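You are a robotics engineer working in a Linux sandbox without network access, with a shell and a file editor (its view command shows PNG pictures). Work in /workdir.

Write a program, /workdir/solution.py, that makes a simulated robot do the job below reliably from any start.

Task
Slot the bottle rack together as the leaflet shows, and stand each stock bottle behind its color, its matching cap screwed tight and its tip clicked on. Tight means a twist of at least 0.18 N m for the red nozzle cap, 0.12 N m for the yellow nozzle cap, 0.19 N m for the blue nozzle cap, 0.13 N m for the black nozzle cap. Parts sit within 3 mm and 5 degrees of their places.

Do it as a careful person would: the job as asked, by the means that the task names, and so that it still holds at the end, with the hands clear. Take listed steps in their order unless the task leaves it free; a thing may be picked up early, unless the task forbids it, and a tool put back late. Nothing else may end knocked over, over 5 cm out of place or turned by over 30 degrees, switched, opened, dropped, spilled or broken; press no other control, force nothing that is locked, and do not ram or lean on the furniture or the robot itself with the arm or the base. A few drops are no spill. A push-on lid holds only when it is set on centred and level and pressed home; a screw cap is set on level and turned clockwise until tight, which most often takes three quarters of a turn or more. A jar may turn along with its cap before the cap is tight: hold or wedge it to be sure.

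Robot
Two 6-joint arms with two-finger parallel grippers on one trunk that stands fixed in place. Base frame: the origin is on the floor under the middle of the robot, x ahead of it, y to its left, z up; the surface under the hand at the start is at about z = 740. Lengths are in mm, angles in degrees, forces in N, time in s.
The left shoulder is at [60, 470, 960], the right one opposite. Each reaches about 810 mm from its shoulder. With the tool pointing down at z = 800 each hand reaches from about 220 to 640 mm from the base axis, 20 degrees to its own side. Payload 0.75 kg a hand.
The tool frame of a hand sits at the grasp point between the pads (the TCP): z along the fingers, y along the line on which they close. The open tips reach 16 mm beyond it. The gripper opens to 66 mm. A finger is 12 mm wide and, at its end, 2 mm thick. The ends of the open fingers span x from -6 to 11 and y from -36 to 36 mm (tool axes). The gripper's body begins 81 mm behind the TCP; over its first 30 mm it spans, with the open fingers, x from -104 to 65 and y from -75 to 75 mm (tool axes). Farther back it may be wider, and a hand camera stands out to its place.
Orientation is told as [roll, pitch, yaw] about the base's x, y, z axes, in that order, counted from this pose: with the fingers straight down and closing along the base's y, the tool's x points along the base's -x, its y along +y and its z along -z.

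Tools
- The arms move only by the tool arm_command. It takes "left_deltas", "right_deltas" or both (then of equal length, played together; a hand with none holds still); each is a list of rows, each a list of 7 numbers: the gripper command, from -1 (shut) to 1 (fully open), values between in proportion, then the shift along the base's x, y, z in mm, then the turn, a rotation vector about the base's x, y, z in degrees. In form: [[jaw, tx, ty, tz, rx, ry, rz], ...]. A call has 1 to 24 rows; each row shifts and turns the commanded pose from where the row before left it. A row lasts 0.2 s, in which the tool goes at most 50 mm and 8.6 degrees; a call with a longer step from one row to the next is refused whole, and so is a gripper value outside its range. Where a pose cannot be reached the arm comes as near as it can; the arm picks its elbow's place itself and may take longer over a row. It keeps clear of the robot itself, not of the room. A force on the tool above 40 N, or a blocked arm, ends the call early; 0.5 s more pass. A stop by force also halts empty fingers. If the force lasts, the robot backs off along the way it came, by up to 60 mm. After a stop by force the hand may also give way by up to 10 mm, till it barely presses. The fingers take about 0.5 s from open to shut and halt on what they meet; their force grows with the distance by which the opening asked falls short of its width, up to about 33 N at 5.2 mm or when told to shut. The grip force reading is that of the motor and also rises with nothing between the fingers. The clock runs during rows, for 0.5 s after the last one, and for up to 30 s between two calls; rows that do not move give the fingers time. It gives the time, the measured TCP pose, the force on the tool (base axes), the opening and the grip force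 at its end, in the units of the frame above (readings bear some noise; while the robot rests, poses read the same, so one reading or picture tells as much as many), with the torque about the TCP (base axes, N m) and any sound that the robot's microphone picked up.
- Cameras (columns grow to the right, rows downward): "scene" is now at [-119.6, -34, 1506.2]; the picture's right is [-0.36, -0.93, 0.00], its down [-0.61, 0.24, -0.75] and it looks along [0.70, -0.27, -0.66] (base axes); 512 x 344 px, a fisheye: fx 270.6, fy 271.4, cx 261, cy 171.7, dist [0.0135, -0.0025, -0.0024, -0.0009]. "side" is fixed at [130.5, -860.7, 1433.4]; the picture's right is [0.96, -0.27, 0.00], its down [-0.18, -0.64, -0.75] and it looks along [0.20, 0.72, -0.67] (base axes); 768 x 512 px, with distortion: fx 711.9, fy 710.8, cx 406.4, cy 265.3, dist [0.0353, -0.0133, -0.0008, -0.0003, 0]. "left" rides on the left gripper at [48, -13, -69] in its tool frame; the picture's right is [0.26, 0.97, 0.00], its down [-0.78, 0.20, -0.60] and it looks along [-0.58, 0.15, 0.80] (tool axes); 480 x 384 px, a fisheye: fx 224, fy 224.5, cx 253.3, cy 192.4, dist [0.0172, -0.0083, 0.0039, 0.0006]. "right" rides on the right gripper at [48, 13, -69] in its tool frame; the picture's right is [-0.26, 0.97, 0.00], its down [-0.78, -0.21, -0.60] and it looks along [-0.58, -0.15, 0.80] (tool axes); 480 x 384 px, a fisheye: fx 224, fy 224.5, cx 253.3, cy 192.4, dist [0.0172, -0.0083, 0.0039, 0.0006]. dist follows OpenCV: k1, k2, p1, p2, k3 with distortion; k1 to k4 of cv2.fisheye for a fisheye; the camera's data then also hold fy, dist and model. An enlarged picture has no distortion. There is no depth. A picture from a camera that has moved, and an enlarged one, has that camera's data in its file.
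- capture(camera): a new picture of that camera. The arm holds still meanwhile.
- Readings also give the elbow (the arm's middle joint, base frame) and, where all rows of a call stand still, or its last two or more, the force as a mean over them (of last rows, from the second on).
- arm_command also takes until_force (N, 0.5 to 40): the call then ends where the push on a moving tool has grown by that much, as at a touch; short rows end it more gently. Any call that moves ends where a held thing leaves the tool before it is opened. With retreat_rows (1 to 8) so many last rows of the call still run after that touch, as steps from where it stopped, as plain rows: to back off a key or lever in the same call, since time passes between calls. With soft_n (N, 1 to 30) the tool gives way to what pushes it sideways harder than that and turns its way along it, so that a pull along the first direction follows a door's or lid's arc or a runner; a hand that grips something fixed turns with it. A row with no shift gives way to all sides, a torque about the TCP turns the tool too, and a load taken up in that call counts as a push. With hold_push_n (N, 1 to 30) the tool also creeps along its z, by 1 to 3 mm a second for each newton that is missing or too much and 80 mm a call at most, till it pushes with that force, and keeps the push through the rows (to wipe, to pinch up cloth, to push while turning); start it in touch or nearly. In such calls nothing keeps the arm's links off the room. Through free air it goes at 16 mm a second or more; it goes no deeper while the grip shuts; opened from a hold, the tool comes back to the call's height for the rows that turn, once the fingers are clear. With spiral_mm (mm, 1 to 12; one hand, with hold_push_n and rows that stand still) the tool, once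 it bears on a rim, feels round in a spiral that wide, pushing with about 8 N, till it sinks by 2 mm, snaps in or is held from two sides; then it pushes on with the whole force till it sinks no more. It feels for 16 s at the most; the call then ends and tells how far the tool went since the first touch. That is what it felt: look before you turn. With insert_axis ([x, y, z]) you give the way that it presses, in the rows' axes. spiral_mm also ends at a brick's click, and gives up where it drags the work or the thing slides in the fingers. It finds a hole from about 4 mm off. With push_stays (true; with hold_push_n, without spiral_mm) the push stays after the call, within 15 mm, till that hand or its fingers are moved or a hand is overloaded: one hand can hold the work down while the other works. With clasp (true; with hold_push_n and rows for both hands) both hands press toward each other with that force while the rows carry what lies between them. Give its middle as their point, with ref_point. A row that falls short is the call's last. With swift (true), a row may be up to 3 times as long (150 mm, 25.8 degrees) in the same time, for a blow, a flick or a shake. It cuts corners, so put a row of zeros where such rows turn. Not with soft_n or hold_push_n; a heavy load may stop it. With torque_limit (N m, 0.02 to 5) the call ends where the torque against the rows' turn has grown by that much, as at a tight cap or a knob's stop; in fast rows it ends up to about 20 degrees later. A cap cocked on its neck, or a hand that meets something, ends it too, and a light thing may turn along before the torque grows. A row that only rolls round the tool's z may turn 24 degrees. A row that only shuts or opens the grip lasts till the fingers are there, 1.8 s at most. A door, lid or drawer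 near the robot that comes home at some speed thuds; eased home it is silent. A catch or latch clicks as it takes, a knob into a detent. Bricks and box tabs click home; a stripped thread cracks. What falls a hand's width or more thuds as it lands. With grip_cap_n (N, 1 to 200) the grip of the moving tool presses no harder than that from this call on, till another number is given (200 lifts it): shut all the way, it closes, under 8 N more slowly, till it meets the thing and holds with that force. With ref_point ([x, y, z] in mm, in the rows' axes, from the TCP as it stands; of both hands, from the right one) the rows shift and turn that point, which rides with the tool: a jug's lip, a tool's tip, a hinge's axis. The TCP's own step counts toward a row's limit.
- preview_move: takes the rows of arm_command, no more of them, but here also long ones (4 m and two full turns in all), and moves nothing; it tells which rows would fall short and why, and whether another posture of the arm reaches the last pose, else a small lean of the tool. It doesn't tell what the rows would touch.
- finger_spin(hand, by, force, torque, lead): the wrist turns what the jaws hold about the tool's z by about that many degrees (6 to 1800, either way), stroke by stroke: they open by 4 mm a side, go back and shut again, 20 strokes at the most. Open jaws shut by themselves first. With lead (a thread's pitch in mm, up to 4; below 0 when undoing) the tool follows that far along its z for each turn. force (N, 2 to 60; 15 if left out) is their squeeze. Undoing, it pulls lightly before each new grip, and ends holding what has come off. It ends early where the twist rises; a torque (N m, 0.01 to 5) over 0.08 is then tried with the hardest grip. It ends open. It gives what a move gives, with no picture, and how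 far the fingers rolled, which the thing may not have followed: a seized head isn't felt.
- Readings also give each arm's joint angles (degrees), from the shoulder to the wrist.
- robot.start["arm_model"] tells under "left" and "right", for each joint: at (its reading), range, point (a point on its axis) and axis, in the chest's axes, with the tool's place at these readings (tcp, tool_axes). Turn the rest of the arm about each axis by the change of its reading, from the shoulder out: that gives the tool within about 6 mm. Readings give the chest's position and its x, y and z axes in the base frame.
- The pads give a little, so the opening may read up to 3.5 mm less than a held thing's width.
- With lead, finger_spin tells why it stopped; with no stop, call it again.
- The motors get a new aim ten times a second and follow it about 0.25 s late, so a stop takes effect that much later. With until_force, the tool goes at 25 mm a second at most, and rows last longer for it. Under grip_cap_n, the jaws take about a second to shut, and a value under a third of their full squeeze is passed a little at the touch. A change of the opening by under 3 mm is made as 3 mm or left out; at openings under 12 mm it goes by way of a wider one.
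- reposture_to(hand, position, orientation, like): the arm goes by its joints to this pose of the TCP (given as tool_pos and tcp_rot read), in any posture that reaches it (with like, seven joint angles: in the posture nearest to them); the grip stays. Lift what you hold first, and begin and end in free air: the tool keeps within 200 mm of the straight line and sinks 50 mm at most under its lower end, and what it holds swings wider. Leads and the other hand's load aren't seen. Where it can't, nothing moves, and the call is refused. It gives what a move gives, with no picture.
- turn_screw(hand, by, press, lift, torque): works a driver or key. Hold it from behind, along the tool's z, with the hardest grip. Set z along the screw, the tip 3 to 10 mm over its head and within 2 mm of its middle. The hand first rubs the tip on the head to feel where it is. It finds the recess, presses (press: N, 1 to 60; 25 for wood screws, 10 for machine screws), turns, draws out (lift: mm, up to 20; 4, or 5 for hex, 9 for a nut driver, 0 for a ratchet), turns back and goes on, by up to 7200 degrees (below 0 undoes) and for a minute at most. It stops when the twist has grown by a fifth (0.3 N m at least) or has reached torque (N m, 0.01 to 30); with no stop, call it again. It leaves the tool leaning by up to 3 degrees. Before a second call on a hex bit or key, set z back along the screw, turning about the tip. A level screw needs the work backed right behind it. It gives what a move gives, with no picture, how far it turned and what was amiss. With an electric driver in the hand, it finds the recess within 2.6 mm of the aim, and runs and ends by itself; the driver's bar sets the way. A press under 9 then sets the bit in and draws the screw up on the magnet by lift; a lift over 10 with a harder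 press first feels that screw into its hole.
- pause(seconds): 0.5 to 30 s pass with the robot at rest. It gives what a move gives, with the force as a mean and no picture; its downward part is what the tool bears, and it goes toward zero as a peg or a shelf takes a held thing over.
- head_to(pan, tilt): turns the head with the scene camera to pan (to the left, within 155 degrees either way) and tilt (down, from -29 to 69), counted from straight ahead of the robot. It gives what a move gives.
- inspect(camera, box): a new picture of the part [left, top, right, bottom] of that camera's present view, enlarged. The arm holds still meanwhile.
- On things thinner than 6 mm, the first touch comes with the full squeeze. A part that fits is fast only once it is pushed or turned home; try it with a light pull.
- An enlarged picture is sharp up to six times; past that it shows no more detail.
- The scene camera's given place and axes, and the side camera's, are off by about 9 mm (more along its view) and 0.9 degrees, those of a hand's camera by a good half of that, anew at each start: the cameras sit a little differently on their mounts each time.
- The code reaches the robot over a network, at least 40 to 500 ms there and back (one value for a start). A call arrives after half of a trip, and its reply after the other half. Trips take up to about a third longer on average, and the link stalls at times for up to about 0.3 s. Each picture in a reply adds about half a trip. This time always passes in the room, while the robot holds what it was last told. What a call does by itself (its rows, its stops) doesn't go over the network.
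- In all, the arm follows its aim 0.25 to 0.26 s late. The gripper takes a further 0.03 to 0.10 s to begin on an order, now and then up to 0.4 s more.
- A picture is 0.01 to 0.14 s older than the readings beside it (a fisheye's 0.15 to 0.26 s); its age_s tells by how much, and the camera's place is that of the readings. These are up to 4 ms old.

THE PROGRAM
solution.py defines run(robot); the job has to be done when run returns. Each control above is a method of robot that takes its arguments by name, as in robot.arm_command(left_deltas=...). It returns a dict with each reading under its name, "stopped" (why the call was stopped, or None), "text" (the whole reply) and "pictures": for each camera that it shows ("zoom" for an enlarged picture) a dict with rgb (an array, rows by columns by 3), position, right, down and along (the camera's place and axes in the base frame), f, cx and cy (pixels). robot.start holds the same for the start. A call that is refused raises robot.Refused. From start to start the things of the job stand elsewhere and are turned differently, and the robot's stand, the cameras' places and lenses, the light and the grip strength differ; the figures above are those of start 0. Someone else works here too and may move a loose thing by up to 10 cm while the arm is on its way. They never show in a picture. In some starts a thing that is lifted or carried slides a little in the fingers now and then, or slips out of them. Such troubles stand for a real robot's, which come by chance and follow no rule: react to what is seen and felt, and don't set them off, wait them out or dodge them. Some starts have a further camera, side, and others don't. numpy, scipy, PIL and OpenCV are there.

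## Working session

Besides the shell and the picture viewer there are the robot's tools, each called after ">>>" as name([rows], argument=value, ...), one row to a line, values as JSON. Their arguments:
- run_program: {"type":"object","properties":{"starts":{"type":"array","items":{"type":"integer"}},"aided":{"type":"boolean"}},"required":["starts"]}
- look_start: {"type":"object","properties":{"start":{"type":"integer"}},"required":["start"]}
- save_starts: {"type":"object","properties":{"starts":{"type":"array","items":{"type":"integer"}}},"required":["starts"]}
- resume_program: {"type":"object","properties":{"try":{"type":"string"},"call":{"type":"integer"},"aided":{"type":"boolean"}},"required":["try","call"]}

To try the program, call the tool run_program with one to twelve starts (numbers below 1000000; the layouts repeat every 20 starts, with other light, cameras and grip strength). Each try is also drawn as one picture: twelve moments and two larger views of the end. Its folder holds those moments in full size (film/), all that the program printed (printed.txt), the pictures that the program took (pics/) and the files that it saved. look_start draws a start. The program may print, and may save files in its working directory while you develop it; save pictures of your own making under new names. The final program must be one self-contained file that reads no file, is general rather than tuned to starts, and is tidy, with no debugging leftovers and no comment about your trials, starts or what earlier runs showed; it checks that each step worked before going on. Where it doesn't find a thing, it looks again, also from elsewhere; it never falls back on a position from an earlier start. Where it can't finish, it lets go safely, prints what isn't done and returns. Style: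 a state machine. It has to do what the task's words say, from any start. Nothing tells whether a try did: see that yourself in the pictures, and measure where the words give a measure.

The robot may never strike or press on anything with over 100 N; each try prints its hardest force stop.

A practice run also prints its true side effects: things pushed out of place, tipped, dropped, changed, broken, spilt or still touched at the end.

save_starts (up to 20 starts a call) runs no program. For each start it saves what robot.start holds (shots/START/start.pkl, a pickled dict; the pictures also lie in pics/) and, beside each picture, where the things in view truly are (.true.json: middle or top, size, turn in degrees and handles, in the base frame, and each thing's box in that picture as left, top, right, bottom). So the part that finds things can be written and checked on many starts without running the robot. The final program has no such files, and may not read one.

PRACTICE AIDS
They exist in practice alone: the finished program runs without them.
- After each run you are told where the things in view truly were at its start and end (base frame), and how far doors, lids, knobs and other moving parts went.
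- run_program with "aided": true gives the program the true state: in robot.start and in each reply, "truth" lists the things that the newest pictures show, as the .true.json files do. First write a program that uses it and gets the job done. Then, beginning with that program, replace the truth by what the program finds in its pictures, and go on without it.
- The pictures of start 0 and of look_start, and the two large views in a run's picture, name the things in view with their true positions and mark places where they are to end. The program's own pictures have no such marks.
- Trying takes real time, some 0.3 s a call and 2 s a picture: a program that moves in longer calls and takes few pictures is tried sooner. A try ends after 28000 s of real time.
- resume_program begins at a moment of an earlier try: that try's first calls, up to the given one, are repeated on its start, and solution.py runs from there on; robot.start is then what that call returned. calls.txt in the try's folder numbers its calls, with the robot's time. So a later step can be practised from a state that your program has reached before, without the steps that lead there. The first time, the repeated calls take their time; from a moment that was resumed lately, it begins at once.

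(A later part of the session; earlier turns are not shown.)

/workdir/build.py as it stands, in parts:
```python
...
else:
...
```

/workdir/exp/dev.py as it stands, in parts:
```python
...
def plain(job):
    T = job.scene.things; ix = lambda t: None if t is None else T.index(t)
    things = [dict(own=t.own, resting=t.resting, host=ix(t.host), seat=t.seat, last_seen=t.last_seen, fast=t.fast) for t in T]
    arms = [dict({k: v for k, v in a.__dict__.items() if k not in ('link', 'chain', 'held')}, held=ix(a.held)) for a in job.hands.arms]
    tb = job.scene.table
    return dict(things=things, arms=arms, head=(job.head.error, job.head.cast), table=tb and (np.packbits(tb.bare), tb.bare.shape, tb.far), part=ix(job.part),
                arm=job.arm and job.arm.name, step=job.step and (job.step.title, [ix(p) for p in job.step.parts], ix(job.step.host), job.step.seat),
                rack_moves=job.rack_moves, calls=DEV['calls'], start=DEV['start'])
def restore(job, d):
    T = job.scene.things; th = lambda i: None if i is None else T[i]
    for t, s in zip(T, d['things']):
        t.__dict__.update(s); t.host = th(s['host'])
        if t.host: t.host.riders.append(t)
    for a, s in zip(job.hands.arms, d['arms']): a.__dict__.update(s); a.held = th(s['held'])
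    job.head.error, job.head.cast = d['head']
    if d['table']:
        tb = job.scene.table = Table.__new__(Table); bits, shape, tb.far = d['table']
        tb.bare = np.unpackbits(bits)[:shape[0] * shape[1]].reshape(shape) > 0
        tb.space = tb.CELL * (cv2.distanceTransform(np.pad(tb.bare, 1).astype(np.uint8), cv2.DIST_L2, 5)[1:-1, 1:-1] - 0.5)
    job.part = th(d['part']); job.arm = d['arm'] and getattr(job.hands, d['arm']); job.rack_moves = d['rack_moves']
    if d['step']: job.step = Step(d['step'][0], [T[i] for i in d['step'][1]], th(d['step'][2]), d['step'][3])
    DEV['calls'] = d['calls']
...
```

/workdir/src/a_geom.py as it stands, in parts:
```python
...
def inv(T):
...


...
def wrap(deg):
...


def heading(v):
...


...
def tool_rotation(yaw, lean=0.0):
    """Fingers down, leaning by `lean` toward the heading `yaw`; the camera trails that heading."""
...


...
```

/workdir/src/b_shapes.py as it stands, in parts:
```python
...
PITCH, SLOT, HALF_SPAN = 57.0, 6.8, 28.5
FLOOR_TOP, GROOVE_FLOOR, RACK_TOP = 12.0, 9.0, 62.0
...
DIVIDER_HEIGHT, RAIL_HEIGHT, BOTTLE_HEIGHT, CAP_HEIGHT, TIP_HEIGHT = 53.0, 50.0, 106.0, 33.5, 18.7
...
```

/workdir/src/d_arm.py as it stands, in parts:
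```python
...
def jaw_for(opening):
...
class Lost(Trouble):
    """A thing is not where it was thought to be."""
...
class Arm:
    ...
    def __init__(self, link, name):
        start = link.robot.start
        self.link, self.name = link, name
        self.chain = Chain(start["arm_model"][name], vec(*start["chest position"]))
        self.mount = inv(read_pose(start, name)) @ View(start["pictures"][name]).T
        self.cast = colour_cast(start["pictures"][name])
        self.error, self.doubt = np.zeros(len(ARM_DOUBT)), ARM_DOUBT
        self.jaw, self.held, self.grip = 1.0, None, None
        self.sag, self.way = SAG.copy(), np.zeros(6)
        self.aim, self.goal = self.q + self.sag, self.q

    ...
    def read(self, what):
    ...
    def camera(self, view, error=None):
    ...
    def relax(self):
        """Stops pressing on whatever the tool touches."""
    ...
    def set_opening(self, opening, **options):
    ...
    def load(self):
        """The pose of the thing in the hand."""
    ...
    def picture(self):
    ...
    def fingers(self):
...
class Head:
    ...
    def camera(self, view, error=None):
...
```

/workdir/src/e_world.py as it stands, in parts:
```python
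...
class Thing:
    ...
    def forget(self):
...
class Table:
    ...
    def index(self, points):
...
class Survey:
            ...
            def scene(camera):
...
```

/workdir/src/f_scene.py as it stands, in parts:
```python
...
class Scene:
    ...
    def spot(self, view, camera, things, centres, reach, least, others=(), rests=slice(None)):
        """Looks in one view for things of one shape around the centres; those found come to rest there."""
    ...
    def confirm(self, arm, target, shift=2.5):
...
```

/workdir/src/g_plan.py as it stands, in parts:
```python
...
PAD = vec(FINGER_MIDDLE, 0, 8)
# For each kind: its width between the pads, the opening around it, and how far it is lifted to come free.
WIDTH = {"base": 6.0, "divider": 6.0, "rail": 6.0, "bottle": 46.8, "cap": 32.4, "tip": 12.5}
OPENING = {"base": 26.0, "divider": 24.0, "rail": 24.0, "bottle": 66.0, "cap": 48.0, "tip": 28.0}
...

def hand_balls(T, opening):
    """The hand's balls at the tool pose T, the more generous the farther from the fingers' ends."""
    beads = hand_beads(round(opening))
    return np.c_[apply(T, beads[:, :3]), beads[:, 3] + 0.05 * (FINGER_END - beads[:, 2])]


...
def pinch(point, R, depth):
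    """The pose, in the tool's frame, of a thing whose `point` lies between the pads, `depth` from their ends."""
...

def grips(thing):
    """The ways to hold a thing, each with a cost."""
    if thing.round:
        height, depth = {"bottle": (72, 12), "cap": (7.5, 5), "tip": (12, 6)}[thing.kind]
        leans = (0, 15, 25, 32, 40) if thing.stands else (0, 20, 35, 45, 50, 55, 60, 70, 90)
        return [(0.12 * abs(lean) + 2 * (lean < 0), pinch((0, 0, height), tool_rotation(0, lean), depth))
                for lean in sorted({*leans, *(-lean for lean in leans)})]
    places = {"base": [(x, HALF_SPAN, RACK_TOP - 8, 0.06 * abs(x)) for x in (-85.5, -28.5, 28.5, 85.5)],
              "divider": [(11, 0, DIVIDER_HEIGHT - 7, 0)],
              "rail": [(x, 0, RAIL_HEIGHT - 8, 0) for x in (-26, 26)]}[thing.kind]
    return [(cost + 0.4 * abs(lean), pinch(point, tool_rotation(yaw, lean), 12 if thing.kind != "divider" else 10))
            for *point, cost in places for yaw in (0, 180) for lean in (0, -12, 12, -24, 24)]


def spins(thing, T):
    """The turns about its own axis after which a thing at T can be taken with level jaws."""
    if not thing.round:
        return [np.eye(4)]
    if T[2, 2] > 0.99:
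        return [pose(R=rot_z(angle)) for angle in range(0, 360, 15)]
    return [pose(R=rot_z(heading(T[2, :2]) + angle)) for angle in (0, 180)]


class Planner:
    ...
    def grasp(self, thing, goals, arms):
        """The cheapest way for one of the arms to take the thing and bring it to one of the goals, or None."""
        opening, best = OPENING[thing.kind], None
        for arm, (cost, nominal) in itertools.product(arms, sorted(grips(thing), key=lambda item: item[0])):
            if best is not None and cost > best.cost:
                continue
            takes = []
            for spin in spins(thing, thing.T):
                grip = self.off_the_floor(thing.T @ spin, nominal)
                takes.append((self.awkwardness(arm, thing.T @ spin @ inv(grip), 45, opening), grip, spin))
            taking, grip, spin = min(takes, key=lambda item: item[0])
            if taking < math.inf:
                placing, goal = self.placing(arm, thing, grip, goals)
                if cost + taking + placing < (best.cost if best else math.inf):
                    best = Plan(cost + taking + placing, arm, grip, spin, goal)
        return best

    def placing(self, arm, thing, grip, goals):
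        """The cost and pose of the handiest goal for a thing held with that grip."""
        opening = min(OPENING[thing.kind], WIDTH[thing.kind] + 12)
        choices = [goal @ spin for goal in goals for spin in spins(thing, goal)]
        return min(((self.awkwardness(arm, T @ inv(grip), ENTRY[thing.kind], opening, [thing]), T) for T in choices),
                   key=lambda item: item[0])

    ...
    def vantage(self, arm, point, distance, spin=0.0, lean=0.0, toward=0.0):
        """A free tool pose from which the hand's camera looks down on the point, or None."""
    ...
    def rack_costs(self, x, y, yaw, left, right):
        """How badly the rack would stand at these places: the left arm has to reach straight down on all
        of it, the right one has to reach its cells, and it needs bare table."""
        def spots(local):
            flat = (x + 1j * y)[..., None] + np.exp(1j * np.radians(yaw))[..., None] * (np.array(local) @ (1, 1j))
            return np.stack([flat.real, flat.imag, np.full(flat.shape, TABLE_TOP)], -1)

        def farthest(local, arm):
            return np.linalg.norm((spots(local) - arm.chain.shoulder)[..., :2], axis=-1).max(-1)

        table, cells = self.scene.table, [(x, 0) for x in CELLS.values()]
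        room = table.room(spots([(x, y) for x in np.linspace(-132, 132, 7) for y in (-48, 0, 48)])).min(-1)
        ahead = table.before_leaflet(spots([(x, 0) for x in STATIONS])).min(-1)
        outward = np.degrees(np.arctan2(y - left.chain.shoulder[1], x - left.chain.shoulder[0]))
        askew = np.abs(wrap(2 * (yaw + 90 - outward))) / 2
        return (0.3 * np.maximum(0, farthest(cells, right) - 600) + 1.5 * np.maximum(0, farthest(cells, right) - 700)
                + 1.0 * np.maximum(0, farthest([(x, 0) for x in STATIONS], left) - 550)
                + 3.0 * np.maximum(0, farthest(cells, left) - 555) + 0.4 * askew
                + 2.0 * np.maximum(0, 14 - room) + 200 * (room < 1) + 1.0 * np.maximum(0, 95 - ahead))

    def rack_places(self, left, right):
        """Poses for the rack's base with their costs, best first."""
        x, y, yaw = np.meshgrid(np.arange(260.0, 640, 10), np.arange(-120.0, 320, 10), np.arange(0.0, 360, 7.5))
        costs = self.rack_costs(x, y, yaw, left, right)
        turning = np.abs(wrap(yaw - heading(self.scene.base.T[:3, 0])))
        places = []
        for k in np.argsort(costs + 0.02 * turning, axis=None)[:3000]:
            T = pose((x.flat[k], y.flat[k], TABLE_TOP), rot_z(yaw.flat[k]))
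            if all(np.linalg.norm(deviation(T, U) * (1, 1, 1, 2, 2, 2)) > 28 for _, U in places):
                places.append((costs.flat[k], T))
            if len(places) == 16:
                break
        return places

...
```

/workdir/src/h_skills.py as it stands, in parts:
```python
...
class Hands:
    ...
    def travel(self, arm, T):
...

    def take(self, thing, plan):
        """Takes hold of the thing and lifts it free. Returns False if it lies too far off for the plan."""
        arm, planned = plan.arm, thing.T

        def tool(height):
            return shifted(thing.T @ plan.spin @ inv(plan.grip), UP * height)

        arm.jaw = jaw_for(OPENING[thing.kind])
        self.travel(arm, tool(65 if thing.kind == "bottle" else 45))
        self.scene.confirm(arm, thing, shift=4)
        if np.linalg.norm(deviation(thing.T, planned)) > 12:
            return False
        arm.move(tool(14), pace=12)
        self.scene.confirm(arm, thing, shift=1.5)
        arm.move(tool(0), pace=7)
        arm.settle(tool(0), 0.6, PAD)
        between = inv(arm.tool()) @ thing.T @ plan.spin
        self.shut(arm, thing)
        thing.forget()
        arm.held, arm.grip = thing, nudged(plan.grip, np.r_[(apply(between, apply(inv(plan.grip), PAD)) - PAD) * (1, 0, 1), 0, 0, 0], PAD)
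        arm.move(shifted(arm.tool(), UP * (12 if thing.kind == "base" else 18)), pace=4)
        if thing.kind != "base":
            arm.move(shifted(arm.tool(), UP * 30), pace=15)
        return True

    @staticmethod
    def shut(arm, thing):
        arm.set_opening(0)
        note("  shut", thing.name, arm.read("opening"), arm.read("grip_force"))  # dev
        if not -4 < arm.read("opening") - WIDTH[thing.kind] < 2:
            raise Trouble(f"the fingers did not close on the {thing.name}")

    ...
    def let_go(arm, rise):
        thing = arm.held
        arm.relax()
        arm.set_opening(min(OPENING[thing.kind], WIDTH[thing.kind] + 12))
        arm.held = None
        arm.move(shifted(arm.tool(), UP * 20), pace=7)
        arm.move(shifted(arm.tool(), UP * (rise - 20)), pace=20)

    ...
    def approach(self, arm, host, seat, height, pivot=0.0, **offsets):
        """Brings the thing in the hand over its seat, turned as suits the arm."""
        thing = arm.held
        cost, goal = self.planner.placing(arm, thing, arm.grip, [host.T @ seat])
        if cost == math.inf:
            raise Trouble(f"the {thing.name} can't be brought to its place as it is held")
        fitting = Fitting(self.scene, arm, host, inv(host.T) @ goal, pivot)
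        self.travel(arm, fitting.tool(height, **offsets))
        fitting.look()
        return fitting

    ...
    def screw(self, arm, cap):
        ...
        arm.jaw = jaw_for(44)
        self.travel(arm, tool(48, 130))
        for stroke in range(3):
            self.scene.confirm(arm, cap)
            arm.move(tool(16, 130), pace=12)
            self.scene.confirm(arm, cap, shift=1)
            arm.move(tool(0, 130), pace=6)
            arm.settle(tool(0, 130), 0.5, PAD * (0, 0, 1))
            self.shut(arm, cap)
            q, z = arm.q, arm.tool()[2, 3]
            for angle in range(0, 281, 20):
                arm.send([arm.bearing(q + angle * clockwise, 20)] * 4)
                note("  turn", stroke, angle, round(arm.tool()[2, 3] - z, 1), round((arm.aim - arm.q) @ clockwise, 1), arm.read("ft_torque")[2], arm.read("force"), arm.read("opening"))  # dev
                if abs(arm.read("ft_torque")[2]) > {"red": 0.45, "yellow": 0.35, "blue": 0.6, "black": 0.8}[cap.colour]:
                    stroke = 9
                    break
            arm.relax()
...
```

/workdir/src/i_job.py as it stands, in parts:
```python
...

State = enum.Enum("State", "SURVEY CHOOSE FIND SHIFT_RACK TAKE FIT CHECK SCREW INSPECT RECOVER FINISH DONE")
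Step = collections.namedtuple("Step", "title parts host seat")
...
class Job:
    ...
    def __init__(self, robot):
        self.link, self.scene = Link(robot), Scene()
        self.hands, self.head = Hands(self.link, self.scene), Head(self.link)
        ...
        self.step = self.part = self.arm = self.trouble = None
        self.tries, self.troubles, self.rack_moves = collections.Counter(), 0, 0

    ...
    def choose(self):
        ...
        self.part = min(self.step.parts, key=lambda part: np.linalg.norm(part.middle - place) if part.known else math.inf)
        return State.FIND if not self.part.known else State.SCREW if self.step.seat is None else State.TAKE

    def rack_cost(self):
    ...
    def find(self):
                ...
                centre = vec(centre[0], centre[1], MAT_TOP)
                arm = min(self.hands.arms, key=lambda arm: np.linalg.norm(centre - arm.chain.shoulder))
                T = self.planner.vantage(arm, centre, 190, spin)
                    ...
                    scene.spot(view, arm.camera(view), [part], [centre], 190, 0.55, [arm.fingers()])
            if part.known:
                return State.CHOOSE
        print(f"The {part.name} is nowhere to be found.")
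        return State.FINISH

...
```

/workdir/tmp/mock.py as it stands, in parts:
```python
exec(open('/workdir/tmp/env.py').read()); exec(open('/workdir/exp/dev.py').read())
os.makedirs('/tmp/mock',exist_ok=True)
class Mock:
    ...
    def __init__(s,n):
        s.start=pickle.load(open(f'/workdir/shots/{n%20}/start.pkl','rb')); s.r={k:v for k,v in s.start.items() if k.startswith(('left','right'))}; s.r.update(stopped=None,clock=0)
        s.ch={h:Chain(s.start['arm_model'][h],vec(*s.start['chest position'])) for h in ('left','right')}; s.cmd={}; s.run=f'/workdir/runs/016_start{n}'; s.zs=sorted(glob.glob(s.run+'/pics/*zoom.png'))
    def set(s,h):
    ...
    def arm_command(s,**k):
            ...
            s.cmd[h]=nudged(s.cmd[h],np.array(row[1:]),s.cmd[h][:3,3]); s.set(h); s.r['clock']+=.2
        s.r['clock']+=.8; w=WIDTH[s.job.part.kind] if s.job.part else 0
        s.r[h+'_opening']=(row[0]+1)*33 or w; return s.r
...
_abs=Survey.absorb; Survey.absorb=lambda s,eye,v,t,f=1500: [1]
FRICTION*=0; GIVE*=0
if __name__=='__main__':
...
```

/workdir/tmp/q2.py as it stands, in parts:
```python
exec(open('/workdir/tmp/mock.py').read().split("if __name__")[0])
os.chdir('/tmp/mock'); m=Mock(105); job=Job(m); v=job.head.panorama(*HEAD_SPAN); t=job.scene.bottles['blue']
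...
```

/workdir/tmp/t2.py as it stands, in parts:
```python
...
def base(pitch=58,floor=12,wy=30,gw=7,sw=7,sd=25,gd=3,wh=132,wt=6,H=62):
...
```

View /workdir/tmp/s2.png

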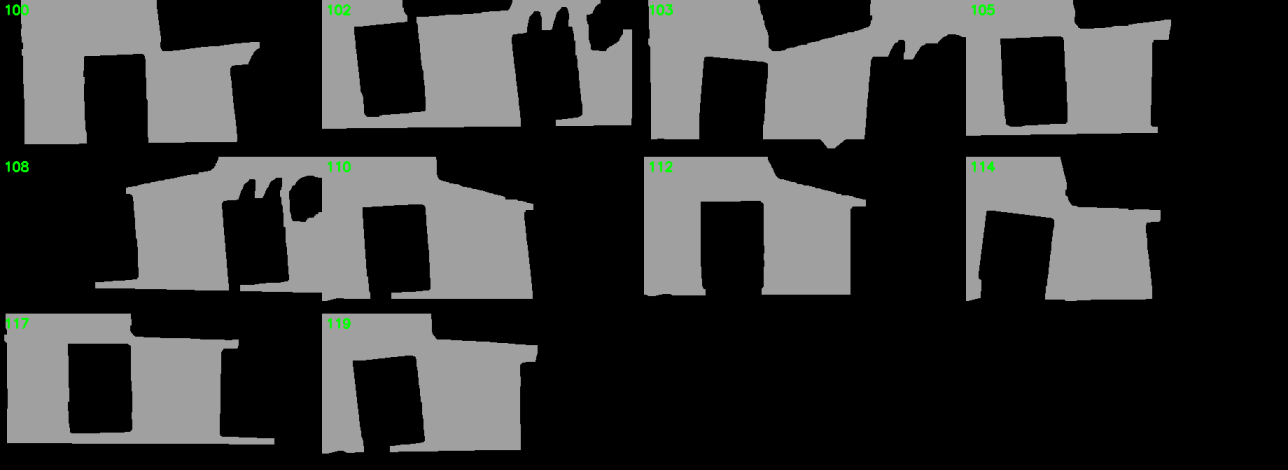

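```bash
cd /workdir; export OMP_NUM_THREADS=1 OPENBLAS_NUM_THREADS=1; python3 - <<'E'
def sub(p,*pairs):
    s=open(p).read()
    for a,b in zip(pairs[::2],pairs[1::2]):
        assert a in s,(p,a); s=s.replace(a,b)
    open(p,'w').write(s)
open('tmp/sub.py','w').write('''def sub(p,*pairs):
    p='/workdir/'+p; s=open(p).read()
    for a,b in zip(pairs[::2],pairs[1::2]):
        assert a in s,(p,a); s=s.replace(a,b)
    open(p,'w').write(s)
def between(p,a,b,new):
    p='/workdir/'+p; s=open(p).read(); i=s.index(a); j=s.index(b,i) if b else len(s); open(p,'w').write(s[:i]+new+s[j:])
''')
exec(open('tmp/sub.py').read())
sub('tmp/mock.py',"s.cmd={}; s.run=f'/workdir/runs/016_start{n}';","s.cmd={}; s.run=f'/workdir/runs/016_start{n}'; s.start['pictures']['scene']=load(s.run+'/pics/000_scene.png');",
 "w=WIDTH[s.job.part.kind] if s.job.part else 0","w=getattr(s.job.hands,h).width")
between('src/g_plan.py','# For each kind: its width','def hand_balls','''# How far above its place a thing is first brought.
ENTRY = {"base": 12.0, "divider": 75.0, "rail": 75.0, "bottle": 68.0, "cap": 30.0, "tip": 32.0}
# Where round things are held: height, how far from the fingers' ends, width there, and a cost.
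WAISTS = {"bottle": [(74, 11, 46.8, 0), (100, 5.5, 26.0, 5)], "cap": [(7.5, 5, 32.4, 0)], "tip": [(12, 6, 12.5, 0)]}
AROUND, APART = 18.0, 12.0
Grip = collections.namedtuple("Grip", "cost T width")
Plan = collections.namedtuple("Plan", "cost arm grip width spin goal")


''')
between('src/g_plan.py','def grips(thing)','def spins','''def grips(thing):
    """The ways to hold a thing."""
    if thing.round:
        leans = (0, 15, 25, 32, 40) if thing.stands else (0, 20, 35, 45, 50, 55, 60, 70, 90)
        return [Grip(cost + 0.12 * abs(lean) + 2 * (lean < 0), pinch((0, 0, height), tool_rotation(0, lean), depth), width)
                for height, depth, width, cost in WAISTS[thing.kind] for lean in sorted({*leans, *(-lean for lean in leans)})]
    places = {"base": [(x, HALF_SPAN, RACK_TOP - 8, 0.06 * abs(x)) for x in (-85.5, -28.5, 28.5, 85.5)],
              "divider": [(11, 0, DIVIDER_HEIGHT - 5, 0)],
              "rail": [(x, 0, RAIL_HEIGHT - 8, 0) for x in (-26, 26)]}[thing.kind]
    return [Grip(cost + 0.4 * abs(lean), pinch(point, tool_rotation(yaw, lean), 12), 6.0)
            for *point, cost in places for yaw in (0, 180) for lean in (0, -12, 12, -24, 24)]


''')
sub('src/g_plan.py','''        opening, best = OPENING[thing.kind], None
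        for arm, (cost, nominal) in itertools.product(arms, sorted(grips(thing), key=lambda item: item[0])):
''','''        best = None
        for arm, (cost, nominal, width) in itertools.product(arms, sorted(grips(thing), key=lambda grip: grip.cost)):
''','inv(grip), 45, opening), grip, spin))','inv(grip), 45, width + AROUND), grip, spin))',
'self.placing(arm, thing, grip, goals)\n                if','self.placing(arm, thing, grip, width, goals)\n                if',
'arm, grip, spin, goal)','arm, grip, width, spin, goal)','def placing(self, arm, thing, grip, goals)','def placing(self, arm, thing, grip, width, goals)',
'''        opening = min(OPENING[thing.kind], WIDTH[thing.kind] + 12)
''','','ENTRY[thing.kind], opening, [thing])','ENTRY[thing.kind], width + APART, [thing])',
'askew = np.abs(wrap(2 * (yaw + 90 - outward))) / 2','askew = np.abs(wrap(yaw + 90 - outward))',
'''        turning = np.abs(wrap(yaw - heading(self.scene.base.T[:3, 0])))
''','','costs + 0.02 * turning','costs',
'''of it, the right one has to reach its cells, and it needs bare table."""''','''of it from the rail's side, the right one has to reach its cells, and it needs bare table."""''')
sub('src/d_arm.py','self.jaw, self.held, self.grip = 1.0, None, None','self.jaw, self.held, self.grip, self.width = 1.0, None, None, 0.0')
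sub('src/h_skills.py','arm.jaw = jaw_for(OPENING[thing.kind])','arm.jaw = jaw_for(plan.width + AROUND)',
'self.shut(arm, thing)','self.shut(arm, thing, plan.width)','''def shut(arm, thing):
''','''def shut(arm, thing, width):
        arm.width = width
''','- WIDTH[thing.kind] < 2','- width < 2','''        thing = arm.held
        arm.relax()
        arm.set_opening(min(OPENING[thing.kind], WIDTH[thing.kind] + 12))''','''        arm.relax()
        arm.set_opening(arm.width + APART)''','arm.grip, [host.T @ seat])','arm.grip, arm.width, [host.T @ seat])','self.shut(arm, cap)','self.shut(arm, cap, 32.4)',
'''    def take(self, thing, plan):''','''    def nearest(self, point):
        return min(self.arms, key=lambda arm: np.linalg.norm(point - arm.chain.shoulder))

    def examine(self, thing):
        """Takes a close look from above, to tell how a thing stands or lies."""
        arm, middle = self.nearest(thing.middle), thing.middle
        for spin in (0, 70, -70, 140, -140):
            T = self.planner.vantage(arm, middle, 55 + 0.8 * thing.shape.radius, spin)
            if T is not None:
                arm.jaw = 1.0
                self.travel(arm, T)
                view = arm.picture()
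                thing.forget()
                if self.scene.spot(view, arm.camera(view), [thing], [middle], 22 + 0.2 * thing.shape.radius, 0.45, [arm.fingers()]):
                    self.scene.confirm(arm, thing)
                    return
        raise Lost(thing)

    def take(self, thing, plan):''')
sub('src/i_job.py','arm = min(self.hands.arms, key=lambda arm: np.linalg.norm(centre - arm.chain.shoulder))','arm = self.hands.nearest(centre)',
'SURVEY CHOOSE FIND SHIFT_RACK','SURVEY CHOOSE FIND EXAMINE SHIFT_RACK',
'''        return State.FIND if not self.part.known else State.SCREW if self.step.seat is None else State.TAKE
''','''        if not self.part.known:
            return State.FIND
        return State.SCREW if self.step.seat is None else State.EXAMINE if self.part in self.doubtful else State.TAKE

    def examine(self):
        self.hands.examine(self.part)
        self.doubtful.discard(self.part)
        return State.CHOOSE if self.part is self.scene.base else State.TAKE
''','''            if part.known:
                return State.CHOOSE
''','''            if part.known:
                return State.EXAMINE
''','''        self.tries, self.troubles,''','''        self.doubtful = set(self.scene.tips.values())
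        self.tries, self.troubles,''')
sub('tmp/mock.py',"FRICTION*=0","Hands.examine=lambda s,t:None\nFRICTION*=0")
sub('exp/dev.py',"rack_moves=job.rack_moves,","rack_moves=job.rack_moves, doubtful=[ix(t) for t in job.doubtful],","job.rack_moves = d['rack_moves']","job.rack_moves = d['rack_moves']; job.doubtful = {T[i] for i in d['doubtful']}")
E
rm -rf /tmp/mock/*; (timeout 550 python3 tmp/mock.py 100 105 102 103 112 > tmp/m_a.txt 2>&1 &  timeout 550 python3 tmp/mock.py 108 110 114 117 119 > tmp/m_b.txt 2>&1; wait); cat tmp/m_a.txt tmp/m_b.txt | uniq | grep -E "^(#|Trou|clock|[A-Z].*Error)"; grep -E "\] rack" /tmp/mock/*/log.txt | cut -c10-90; ./build.py dev
```

```text
## 100 [] ['yellow tip', 'black tip'] 20
Trouble: there is no way to take the yellow tip to its place
clock 1291 calls 623 cpu 40
## 105 [] ['yellow tip'] 26
clock 1407 calls 662 cpu 56
## 102 ['red bottle'] ['red tip', 'yellow tip', 'blue tip'] 22
IndexError: pop from empty list
clock 375 calls 184 cpu 30
## 103 [] ['red tip', 'black tip'] 21
Trouble: there is no way to take the red tip to its place
clock 1182 calls 582 cpu 35
## 112 [] [] 20
clock 1388 calls 662 cpu 37
## 108 ['divider'] ['red tip', 'yellow tip'] 20
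IndexError: pop from empty list
clock 301 calls 145 cpu 27
## 110 [] ['red tip', 'yellow tip'] 24
clock 1372 calls 655 cpu 48
## 114 [] [] 27
clock 1435 calls 665 cpu 50
## 117 [] ['red tip', 'yellow tip', 'blue tip', 'black tip'] 21
clock 1364 calls 653 cpu 40
## 119 [] ['red tip', 'yellow tip', 'black tip'] 20
Trouble: there is no way to take the divider to its place
clock 199 calls 115 cpu 32
/100/log.txt:[36 53] rack right [360.  30. 740.] -150.0 3.7869878986533942 30.325
/102/log.txt:[37 57] rack left [340.  90. 740.] -90.00000000000001 2.722046301826
/105/log.txt:[37 57] rack left [390.  90. 740.] -172.50000000000003 4.61998143774
/108/log.txt:[36 52] rack right [400.  50. 740.] -142.50000000000003 11.745850733
/110/log.txt:[36 53] rack left [360.  30. 740.] -142.50000000000003 4.78491631528
/112/log.txt:[36 54] rack right [380.  40. 740.] -142.50000000000003 11.571948891
/114/log.txt:[33 50] rack left [370.  80. 740.] -165.00000000000003 4.41014215277
/117/log.txt:[36 53] rack left [400.  50. 740.] -142.50000000000003 5.73510111293
/119/log.txt:[37 56] rack left [380.  60. 740.] -142.50000000000003 4.40230065936
2245 lines
```

>>> run_program(starts=[121,126,129,133,135,112])

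```text
start 121: the program ran to its end; ended at 1826 s after 1253 calls; force stops 0; side effects: none; picture: runs/017_start121/film.png
truly, at the start (base frame, mm): bottle rack base middle [468.0, 47.0, 771.0], turned 89.0 degrees; labeled front rail middle [453.0, 477.0, 773.0], turned -11.0 degrees; slotted divider middle [367.0, 422.0, 774.0], turned -101.0 degrees; slotted divider middle [357.0, 368.0, 774.0], turned -101.0 degrees; slotted divider middle [346.0, 313.0, 774.0], turned -101.0 degrees; slotted divider middle [509.0, 369.0, 774.0], turned -101.0 degrees; slotted divider middle [499.0, 315.0, 774.0], turned -101.0 degrees; red stock bottle middle [565.0, -193.0, 801.0], turned -86.0 degrees; yellow stock bottle middle [481.0, -199.0, 801.0], turned -86.0 degrees; blue stock bottle middle [572.0, -293.0, 801.0], turned -86.0 degrees; black stock bottle middle [477.0, -307.0, 801.0], turned -119.0 degrees; red nozzle cap middle [394.0, -219.0, 765.0], turned -69.0 degrees; red nozzle tip middle [316.0, -351.0, 757.0], turned -86.0 degrees; yellow nozzle cap middle [396.0, -345.0, 765.0], turned -86.0 degrees; yellow nozzle tip middle [312.0, -291.0, 757.0], turned -86.0 degrees; blue nozzle cap middle [383.0, -166.0, 765.0], turned -86.0 degrees
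truly, at the end (base frame, mm): bottle rack base middle [368.0, 41.0, 771.0], turned -144.0 degrees; labeled front rail middle [351.0, 65.0, 777.0], turned 36.0 degrees; slotted divider middle [276.0, -25.0, 775.0], turned -144.0 degrees; slotted divider middle [369.0, 42.0, 775.0], turned -144.0 degrees; slotted divider middle [415.0, 75.0, 775.0], turned -144.0 degrees; slotted divider middle [322.0, 8.0, 775.0], turned -144.0 degrees; slotted divider middle [461.0, 109.0, 775.0], turned -144.0 degrees; red stock bottle middle [435.0, 93.0, 805.0], turned -108.0 degrees; yellow stock bottle middle [392.0, 61.0, 805.0], turned -76.0 degrees; blue stock bottle middle [346.0, 27.0, 805.0], turned -100.0 degrees; black stock bottle middle [299.0, -7.0, 805.0], turned -38.0 degrees; red nozzle cap middle [435.0, 93.0, 864.0], turned 45.0 degrees; red nozzle tip middle [564.0, 65.0, 749.0], turned -55.0 degrees; yellow nozzle cap middle [392.0, 61.0, 864.0], turned -33.0 degrees; yellow nozzle tip middle [311.0, -292.0, 757.0], turned -86.0 degrees; blue nozzle cap middle [346.0, 27.0, 864.0], turned -154.0 degrees
Trouble: the rail is not where it was
Trouble: the red tip is not where it was
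Trouble: the red tip is not where it was
Trouble: the red tip is not where it was
Trouble: the red tip is not where it was
Trouble: the red tip is not where it was
Trouble: the yellow tip is not where it was
Trouble: the yellow tip is not where it was
Trouble: the yellow tip is not where it was
Trouble: the yellow tip is not where it was
Trouble: the yellow tip is not where it was
Trouble: the yellow tip is not where it was
Trouble: the yellow tip is not where it was
Not done: click the yellow tip on
Not done: click the blue tip on
Not done: click the black tip on

start 126: the program ran to its end; ended at 1095 s after 856 calls; force stops 0; side effects: rack front is still touched; picture: runs/017_start126/film.png
truly, at the start (base frame, mm): bottle rack base middle [372.0, 121.0, 771.0], turned 81.0 degrees; labeled front rail middle [450.0, 528.0, 773.0], turned -1.0 degrees; slotted divider middle [374.0, 460.0, 774.0], turned -91.0 degrees; slotted divider middle [373.0, 405.0, 774.0], turned -91.0 degrees; slotted divider middle [372.0, 350.0, 774.0], turned -91.0 degrees; slotted divider middle [524.0, 432.0, 774.0], turned -91.0 degrees; slotted divider middle [522.0, 377.0, 774.0], turned -91.0 degrees; red stock bottle middle [574.0, -116.0, 801.0], turned -90.0 degrees; yellow stock bottle middle [472.0, -115.0, 801.0], turned -120.0 degrees; blue stock bottle middle [574.0, -216.0, 801.0], turned -90.0 degrees; black stock bottle middle [478.0, -196.0, 801.0], turned 8.0 degrees; red nozzle cap middle [394.0, -135.0, 765.0], turned -90.0 degrees; red nozzle tip middle [314.0, -254.0, 757.0], turned -90.0 degrees; yellow nozzle cap middle [394.0, -255.0, 765.0], turned -90.0 degrees; yellow nozzle tip middle [314.0, -194.0, 757.0], turned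 -90.0 degrees; blue nozzle cap middle [395.0, -75.0, 765.0], turned -90.0 degrees
truly, at the end (base frame, mm): bottle rack base middle [403.0, 82.0, 771.0], turned -162.0 degrees; labeled front rail middle [366.0, 101.0, 869.0], turned 18.0 degrees; slotted divider middle [349.0, 64.0, 775.0], turned -162.0 degrees; slotted divider middle [403.0, 82.0, 775.0], turned -162.0 degrees; slotted divider middle [511.0, 118.0, 775.0], turned -162.0 degrees; slotted divider middle [295.0, 46.0, 775.0], turned -162.0 degrees; slotted divider middle [457.0, 100.0, 776.0], turned -162.0 degrees; red stock bottle middle [574.0, -116.0, 801.0], turned -90.0 degrees; yellow stock bottle middle [472.0, -115.0, 801.0], turned -120.0 degrees; blue stock bottle middle [574.0, -216.0, 801.0], turned -90.0 degrees; black stock bottle middle [478.0, -196.0, 801.0], turned 8.0 degrees; red nozzle cap middle [394.0, -135.0, 765.0], turned -90.0 degrees; red nozzle tip middle [314.0, -254.0, 757.0], turned -90.0 degrees; yellow nozzle cap middle [394.0, -255.0, 765.0], turned -90.0 degrees; yellow nozzle tip middle [314.0, -194.0, 757.0], turned -90.0 degrees; blue nozzle cap middle [395.0, -75.0, 765.0], turned -90.0 degrees
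Trouble: the rail is not where it was
Trouble: the rail is not where it was
Trouble: the notches of the rail do not meet
Trouble: the notches of the rail do not meet
Trouble: the notches of the rail do not meet
Trouble: the notches of the rail do not meet
Trouble: the notches of the rail do not meet
Not done: slot in the rail
Not done: stand the red bottle in the rack
Not done: stand the yellow bottle in the rack
Not done: stand the blue bottle in the rack
Not done: stand the black bottle in the rack
Not done: set the red cap on
Not done: set the yellow cap on
Not done: set the blue cap on
Not done: set the black cap on
Not done: screw the red cap tight
Not done: screw the yellow cap tight
Not done: screw the blue cap tight
Not done: screw the black cap tight
Not done: click the red tip on
Not done: click the yellow tip on
Not done: click the blue tip on
Not done: click the black tip on

start 129: the program ran to its end; ended at 926 s after 636 calls; force stops 0; side effects: rack front is still touched; picture: runs/017_start129/film.png
truly, at the start (base frame, mm): bottle rack base middle [381.0, 169.0, 771.0], turned 145.0 degrees; labeled front rail middle [388.0, 586.0, 773.0], turned 6.0 degrees; slotted divider middle [321.0, 508.0, 774.0], turned -84.0 degrees; slotted divider middle [326.0, 453.0, 774.0], turned -84.0 degrees; slotted divider middle [332.0, 399.0, 774.0], turned -84.0 degrees; slotted divider middle [472.0, 499.0, 774.0], turned -84.0 degrees; slotted divider middle [478.0, 444.0, 774.0], turned -84.0 degrees; red stock bottle middle [508.0, -93.0, 801.0], turned -93.0 degrees; yellow stock bottle middle [423.0, -89.0, 801.0], turned -93.0 degrees; blue stock bottle middle [488.0, -205.0, 801.0], turned -57.0 degrees; black stock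 bottle middle [418.0, -189.0, 801.0], turned -93.0 degrees; red nozzle cap middle [327.0, -104.0, 765.0], turned -93.0 degrees; red nozzle tip middle [242.0, -220.0, 757.0], turned -93.0 degrees; yellow nozzle cap middle [322.0, -224.0, 765.0], turned -93.0 degrees; yellow nozzle tip middle [244.0, -160.0, 757.0], turned -93.0 degrees; blue nozzle cap middle [330.0, -44.0, 765.0], turned -93.0 degrees
truly, at the end (base frame, mm): bottle rack base middle [372.0, 85.0, 771.0], turned -177.0 degrees; labeled front rail middle [395.0, 114.0, 960.0], turned 3.0 degrees; slotted divider middle [315.0, 82.0, 775.0], turned -178.0 degrees; slotted divider middle [372.0, 85.0, 775.0], turned -178.0 degrees; slotted divider middle [485.0, 90.0, 775.0], turned -178.0 degrees; slotted divider middle [258.0, 79.0, 775.0], turned -178.0 degrees; slotted divider middle [428.0, 88.0, 775.0], turned -178.0 degrees; red stock bottle middle [508.0, -93.0, 801.0], turned -93.0 degrees; yellow stock bottle middle [423.0, -89.0, 801.0], turned -93.0 degrees; blue stock bottle middle [488.0, -205.0, 801.0], turned -57.0 degrees; black stock bottle middle [418.0, -189.0, 801.0], turned -93.0 degrees; red nozzle cap middle [327.0, -104.0, 765.0], turned -93.0 degrees; red nozzle tip middle [242.0, -220.0, 757.0], turned -93.0 degrees; yellow nozzle cap middle [322.0, -224.0, 765.0], turned -93.0 degrees; yellow nozzle tip middle [244.0, -160.0, 757.0], turned -93.0 degrees; blue nozzle cap middle [330.0, -44.0, 765.0], turned -93.0 degrees
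Trouble: the notches of the divider do not meet
Trouble: the rail is not where it was
Trouble: the notches of the rail do not meet
Trouble: the notches of the rail do not meet
Trouble: the rail can't be brought to its place as it is held
Trouble: the rail can't be brought to its place as it is held
Trouble: the rail can't be brought to its place as it is held
Trouble: the rail can't be brought to its place as it is held
Not done: slot in the rail
Not done: stand the red bottle in the rack
Not done: stand the yellow bottle in the rack
Not done: stand the blue bottle in the rack
Not done: stand the black bottle in the rack
Not done: set the red cap on
Not done: set the yellow cap on
Not done: set the blue cap on
Not done: set the black cap on
Not done: screw the red cap tight
Not done: screw the yellow cap tight
Not done: screw the blue cap tight
Not done: screw the black cap tight
Not done: click the red tip on
Not done: click the yellow tip on
Not done: click the blue tip on
Not done: click the black tip on

start 133: the program ran to its end; ended at 124 s after 45 calls; force stops 0; side effects: rack base is still touched; picture: runs/017_start133/film.png
truly, at the start (base frame, mm): bottle rack base middle [344.0, -10.0, 771.0], turned 37.0 degrees; labeled front rail middle [375.0, 411.0, 773.0], turned -2.0 degrees; slotted divider middle [298.0, 344.0, 774.0], turned -92.0 degrees; slotted divider middle [296.0, 289.0, 774.0], turned -92.0 degrees; slotted divider middle [294.0, 234.0, 774.0], turned -92.0 degrees; slotted divider middle [447.0, 314.0, 774.0], turned -92.0 degrees; slotted divider middle [445.0, 259.0, 774.0], turned -92.0 degrees; red stock bottle middle [510.0, -235.0, 801.0], turned -88.0 degrees; yellow stock bottle middle [425.0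, -239.0, 801.0], turned -88.0 degrees; blue stock bottle middle [514.0, -335.0, 801.0], turned -88.0 degrees; black stock bottle middle [429.0, -339.0, 801.0], turned -88.0 degrees; red nozzle cap middle [331.0, -262.0, 765.0], turned -88.0 degrees; red nozzle tip middle [255.0, -385.0, 757.0], turned -88.0 degrees; yellow nozzle cap middle [335.0, -382.0, 765.0], turned -88.0 degrees; yellow nozzle tip middle [253.0, -325.0, 757.0], turned -88.0 degrees; blue nozzle cap middle [329.0, -202.0, 765.0], turned -88.0 degrees
truly, at the end (base frame, mm): bottle rack base middle [341.0, -9.0, 845.0], turned 36.0 degrees; labeled front rail middle [375.0, 411.0, 773.0], turned -2.0 degrees; slotted divider middle [298.0, 344.0, 774.0], turned -92.0 degrees; slotted divider middle [296.0, 289.0, 774.0], turned -92.0 degrees; slotted divider middle [294.0, 234.0, 774.0], turned -92.0 degrees; slotted divider middle [447.0, 314.0, 774.0], turned -92.0 degrees; slotted divider middle [445.0, 259.0, 774.0], turned -92.0 degrees; red stock bottle middle [510.0, -235.0, 801.0], turned -88.0 degrees; yellow stock bottle middle [425.0, -239.0, 801.0], turned -88.0 degrees; blue stock bottle middle [514.0, -335.0, 801.0], turned -88.0 degrees; black stock bottle middle [429.0, -339.0, 801.0], turned -88.0 degrees; red nozzle cap middle [331.0, -262.0, 765.0], turned -88.0 degrees; red nozzle tip middle [255.0, -385.0, 757.0], turned -88.0 degrees; yellow nozzle cap middle [335.0, -382.0, 765.0], turned -88.0 degrees; yellow nozzle tip middle [253.0, -325.0, 757.0], turned -88.0 degrees; blue nozzle cap middle [329.0, -202.0, 765.0], turned -88.0 degrees
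Trouble: the left arm can't get to [413.  37. 810.]
Not done: anything

start 135: the program ran to its end; ended at 989 s after 582 calls; force stops 0; side effects: rack cap black is still touched; picture: runs/017_start135/film.png
truly, at the start (base frame, mm): bottle rack base middle [339.0, 203.0, 771.0], turned 144.0 degrees; labeled front rail middle [359.0, 586.0, 773.0], turned 5.0 degrees; slotted divider middle [291.0, 509.0, 774.0], turned -85.0 degrees; slotted divider middle [296.0, 454.0, 774.0], turned -85.0 degrees; slotted divider middle [301.0, 400.0, 774.0], turned -85.0 degrees; slotted divider middle [443.0, 498.0, 774.0], turned -85.0 degrees; slotted divider middle [448.0, 443.0, 774.0], turned -85.0 degrees; red stock bottle middle [514.0, -122.0, 801.0], turned -94.0 degrees; yellow stock bottle middle [429.0, -117.0, 801.0], turned -94.0 degrees; blue stock bottle middle [526.0, -227.0, 801.0], turned -81.0 degrees; black stock bottle middle [422.0, -217.0, 801.0], turned -94.0 degrees; red nozzle cap middle [333.0, -131.0, 765.0], turned -94.0 degrees; red nozzle tip middle [245.0, -245.0, 757.0], turned -94.0 degrees; yellow nozzle cap middle [325.0, -250.0, 765.0], turned -94.0 degrees; yellow nozzle tip middle [249.0, -185.0, 757.0], turned -94.0 degrees; blue nozzle cap middle [337.0, -71.0, 765.0], turned -94.0 degrees
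truly, at the end (base frame, mm): bottle rack base middle [368.0, 82.0, 771.0], turned -156.0 degrees; labeled front rail middle [356.0, 108.0, 777.0], turned 24.0 degrees; slotted divider middle [316.0, 58.0, 775.0], turned -156.0 degrees; slotted divider middle [368.0, 82.0, 775.0], turned -156.0 degrees; slotted divider middle [420.0, 106.0, 775.0], turned -156.0 degrees; slotted divider middle [264.0, 35.0, 775.0], turned -156.0 degrees; slotted divider middle [472.0, 129.0, 775.0], turned -156.0 degrees; red stock bottle middle [447.0, 119.0, 805.0], turned 6.0 degrees; yellow stock bottle middle [396.0, 95.0, 805.0], turned 24.0 degrees; blue stock bottle middle [344.0, 70.0, 805.0], turned -37.0 degrees; black stock bottle middle [291.0, 48.0, 805.0], turned -70.0 degrees; red nozzle cap middle [447.0, 119.0, 869.0], turned -70.0 degrees; red nozzle tip middle [245.0, -245.0, 757.0], turned -94.0 degrees; yellow nozzle cap middle [396.0, 95.0, 869.0], turned 133.0 degrees; yellow nozzle tip middle [249.0, -185.0, 757.0], turned -94.0 degrees; blue nozzle cap middle [344.0, 70.0, 869.0], turned -54.0 degrees
Trouble: the rail is not where it was
Trouble: the black bottle is not where it was
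Not done: anything

start 112: the program ran to its end; ended at 856 s after 455 calls; force stops 0; side effects: none; picture: runs/017_start112/film.png
truly, at the start (base frame, mm): bottle rack base middle [456.0, 68.0, 771.0], turned -118.0 degrees; labeled front rail middle [437.0, 495.0, 773.0], turned 0.0 degrees; slotted divider middle [362.0, 425.0, 774.0], turned -90.0 degrees; slotted divider middle [362.0, 370.0, 774.0], turned -90.0 degrees; slotted divider middle [362.0, 315.0, 774.0], turned -90.0 degrees; slotted divider middle [512.0, 401.0, 774.0], turned -90.0 degrees; slotted divider middle [512.0, 346.0, 774.0], turned -90.0 degrees; red stock bottle middle [546.0, -178.0, 801.0], turned -90.0 degrees; yellow stock bottle middle [461.0, -178.0, 801.0], turned -90.0 degrees; blue stock bottle middle [547.0, -278.0, 801.0], turned -90.0 degrees; black stock bottle middle [443.0, -282.0, 801.0], turned 95.0 degrees; red nozzle cap middle [366.0, -198.0, 765.0], turned -90.0 degrees; red nozzle tip middle [287.0, -319.0, 757.0], turned -90.0 degrees; yellow nozzle cap middle [367.0, -318.0, 765.0], turned -90.0 degrees; yellow nozzle tip middle [286.0, -259.0, 757.0], turned -90.0 degrees; blue nozzle cap middle [375.0, -125.0, 765.0], turned -121.0 degrees
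truly, at the end (base frame, mm): bottle rack base middle [380.0, 56.0, 771.0], turned -140.0 degrees; labeled front rail middle [362.0, 78.0, 777.0], turned 40.0 degrees; slotted divider middle [336.0, 20.0, 775.0], turned -140.0 degrees; slotted divider middle [380.0, 56.0, 775.0], turned -140.0 degrees; slotted divider middle [467.0, 130.0, 775.0], turned -140.0 degrees; slotted divider middle [293.0, -17.0, 775.0], turned -140.0 degrees; slotted divider middle [424.0, 93.0, 775.0], turned -140.0 degrees; red stock bottle middle [546.0, -178.0, 801.0], turned -90.0 degrees; yellow stock bottle middle [461.0, -178.0, 801.0], turned -90.0 degrees; blue stock bottle middle [547.0, -278.0, 801.0], turned -90.0 degrees; black stock bottle middle [443.0, -282.0, 801.0], turned 95.0 degrees; red nozzle cap middle [366.0, -198.0, 765.0], turned -90.0 degrees; red nozzle tip middle [287.0, -319.0, 757.0], turned -90.0 degrees; yellow nozzle cap middle [367.0, -318.0, 765.0], turned -90.0 degrees; yellow nozzle tip middle [286.0, -259.0, 757.0], turned -90.0 degrees; blue nozzle cap middle [375.0, -125.0, 765.0], turned -121.0 degrees
Trouble: the rail is not where it was
Trouble: the rail does not sit in its place
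Trouble: the rail is not where it was
The rail is nowhere to be found.
Not done: slot in the rail
Not done: stand the red bottle in the rack
Not done: stand the yellow bottle in the rack
Not done: stand the blue bottle in the rack
Not done: stand the black bottle in the rack
Not done: set the red cap on
Not done: set the yellow cap on
Not done: set the blue cap on
Not done: set the black cap on
Not done: screw the red cap tight
Not done: screw the yellow cap tight
Not done: screw the blue cap tight
Not done: screw the black cap tight
Not done: click the red tip on
Not done: click the yellow tip on
Not done: click the blue tip on
Not done: click the black tip on
```

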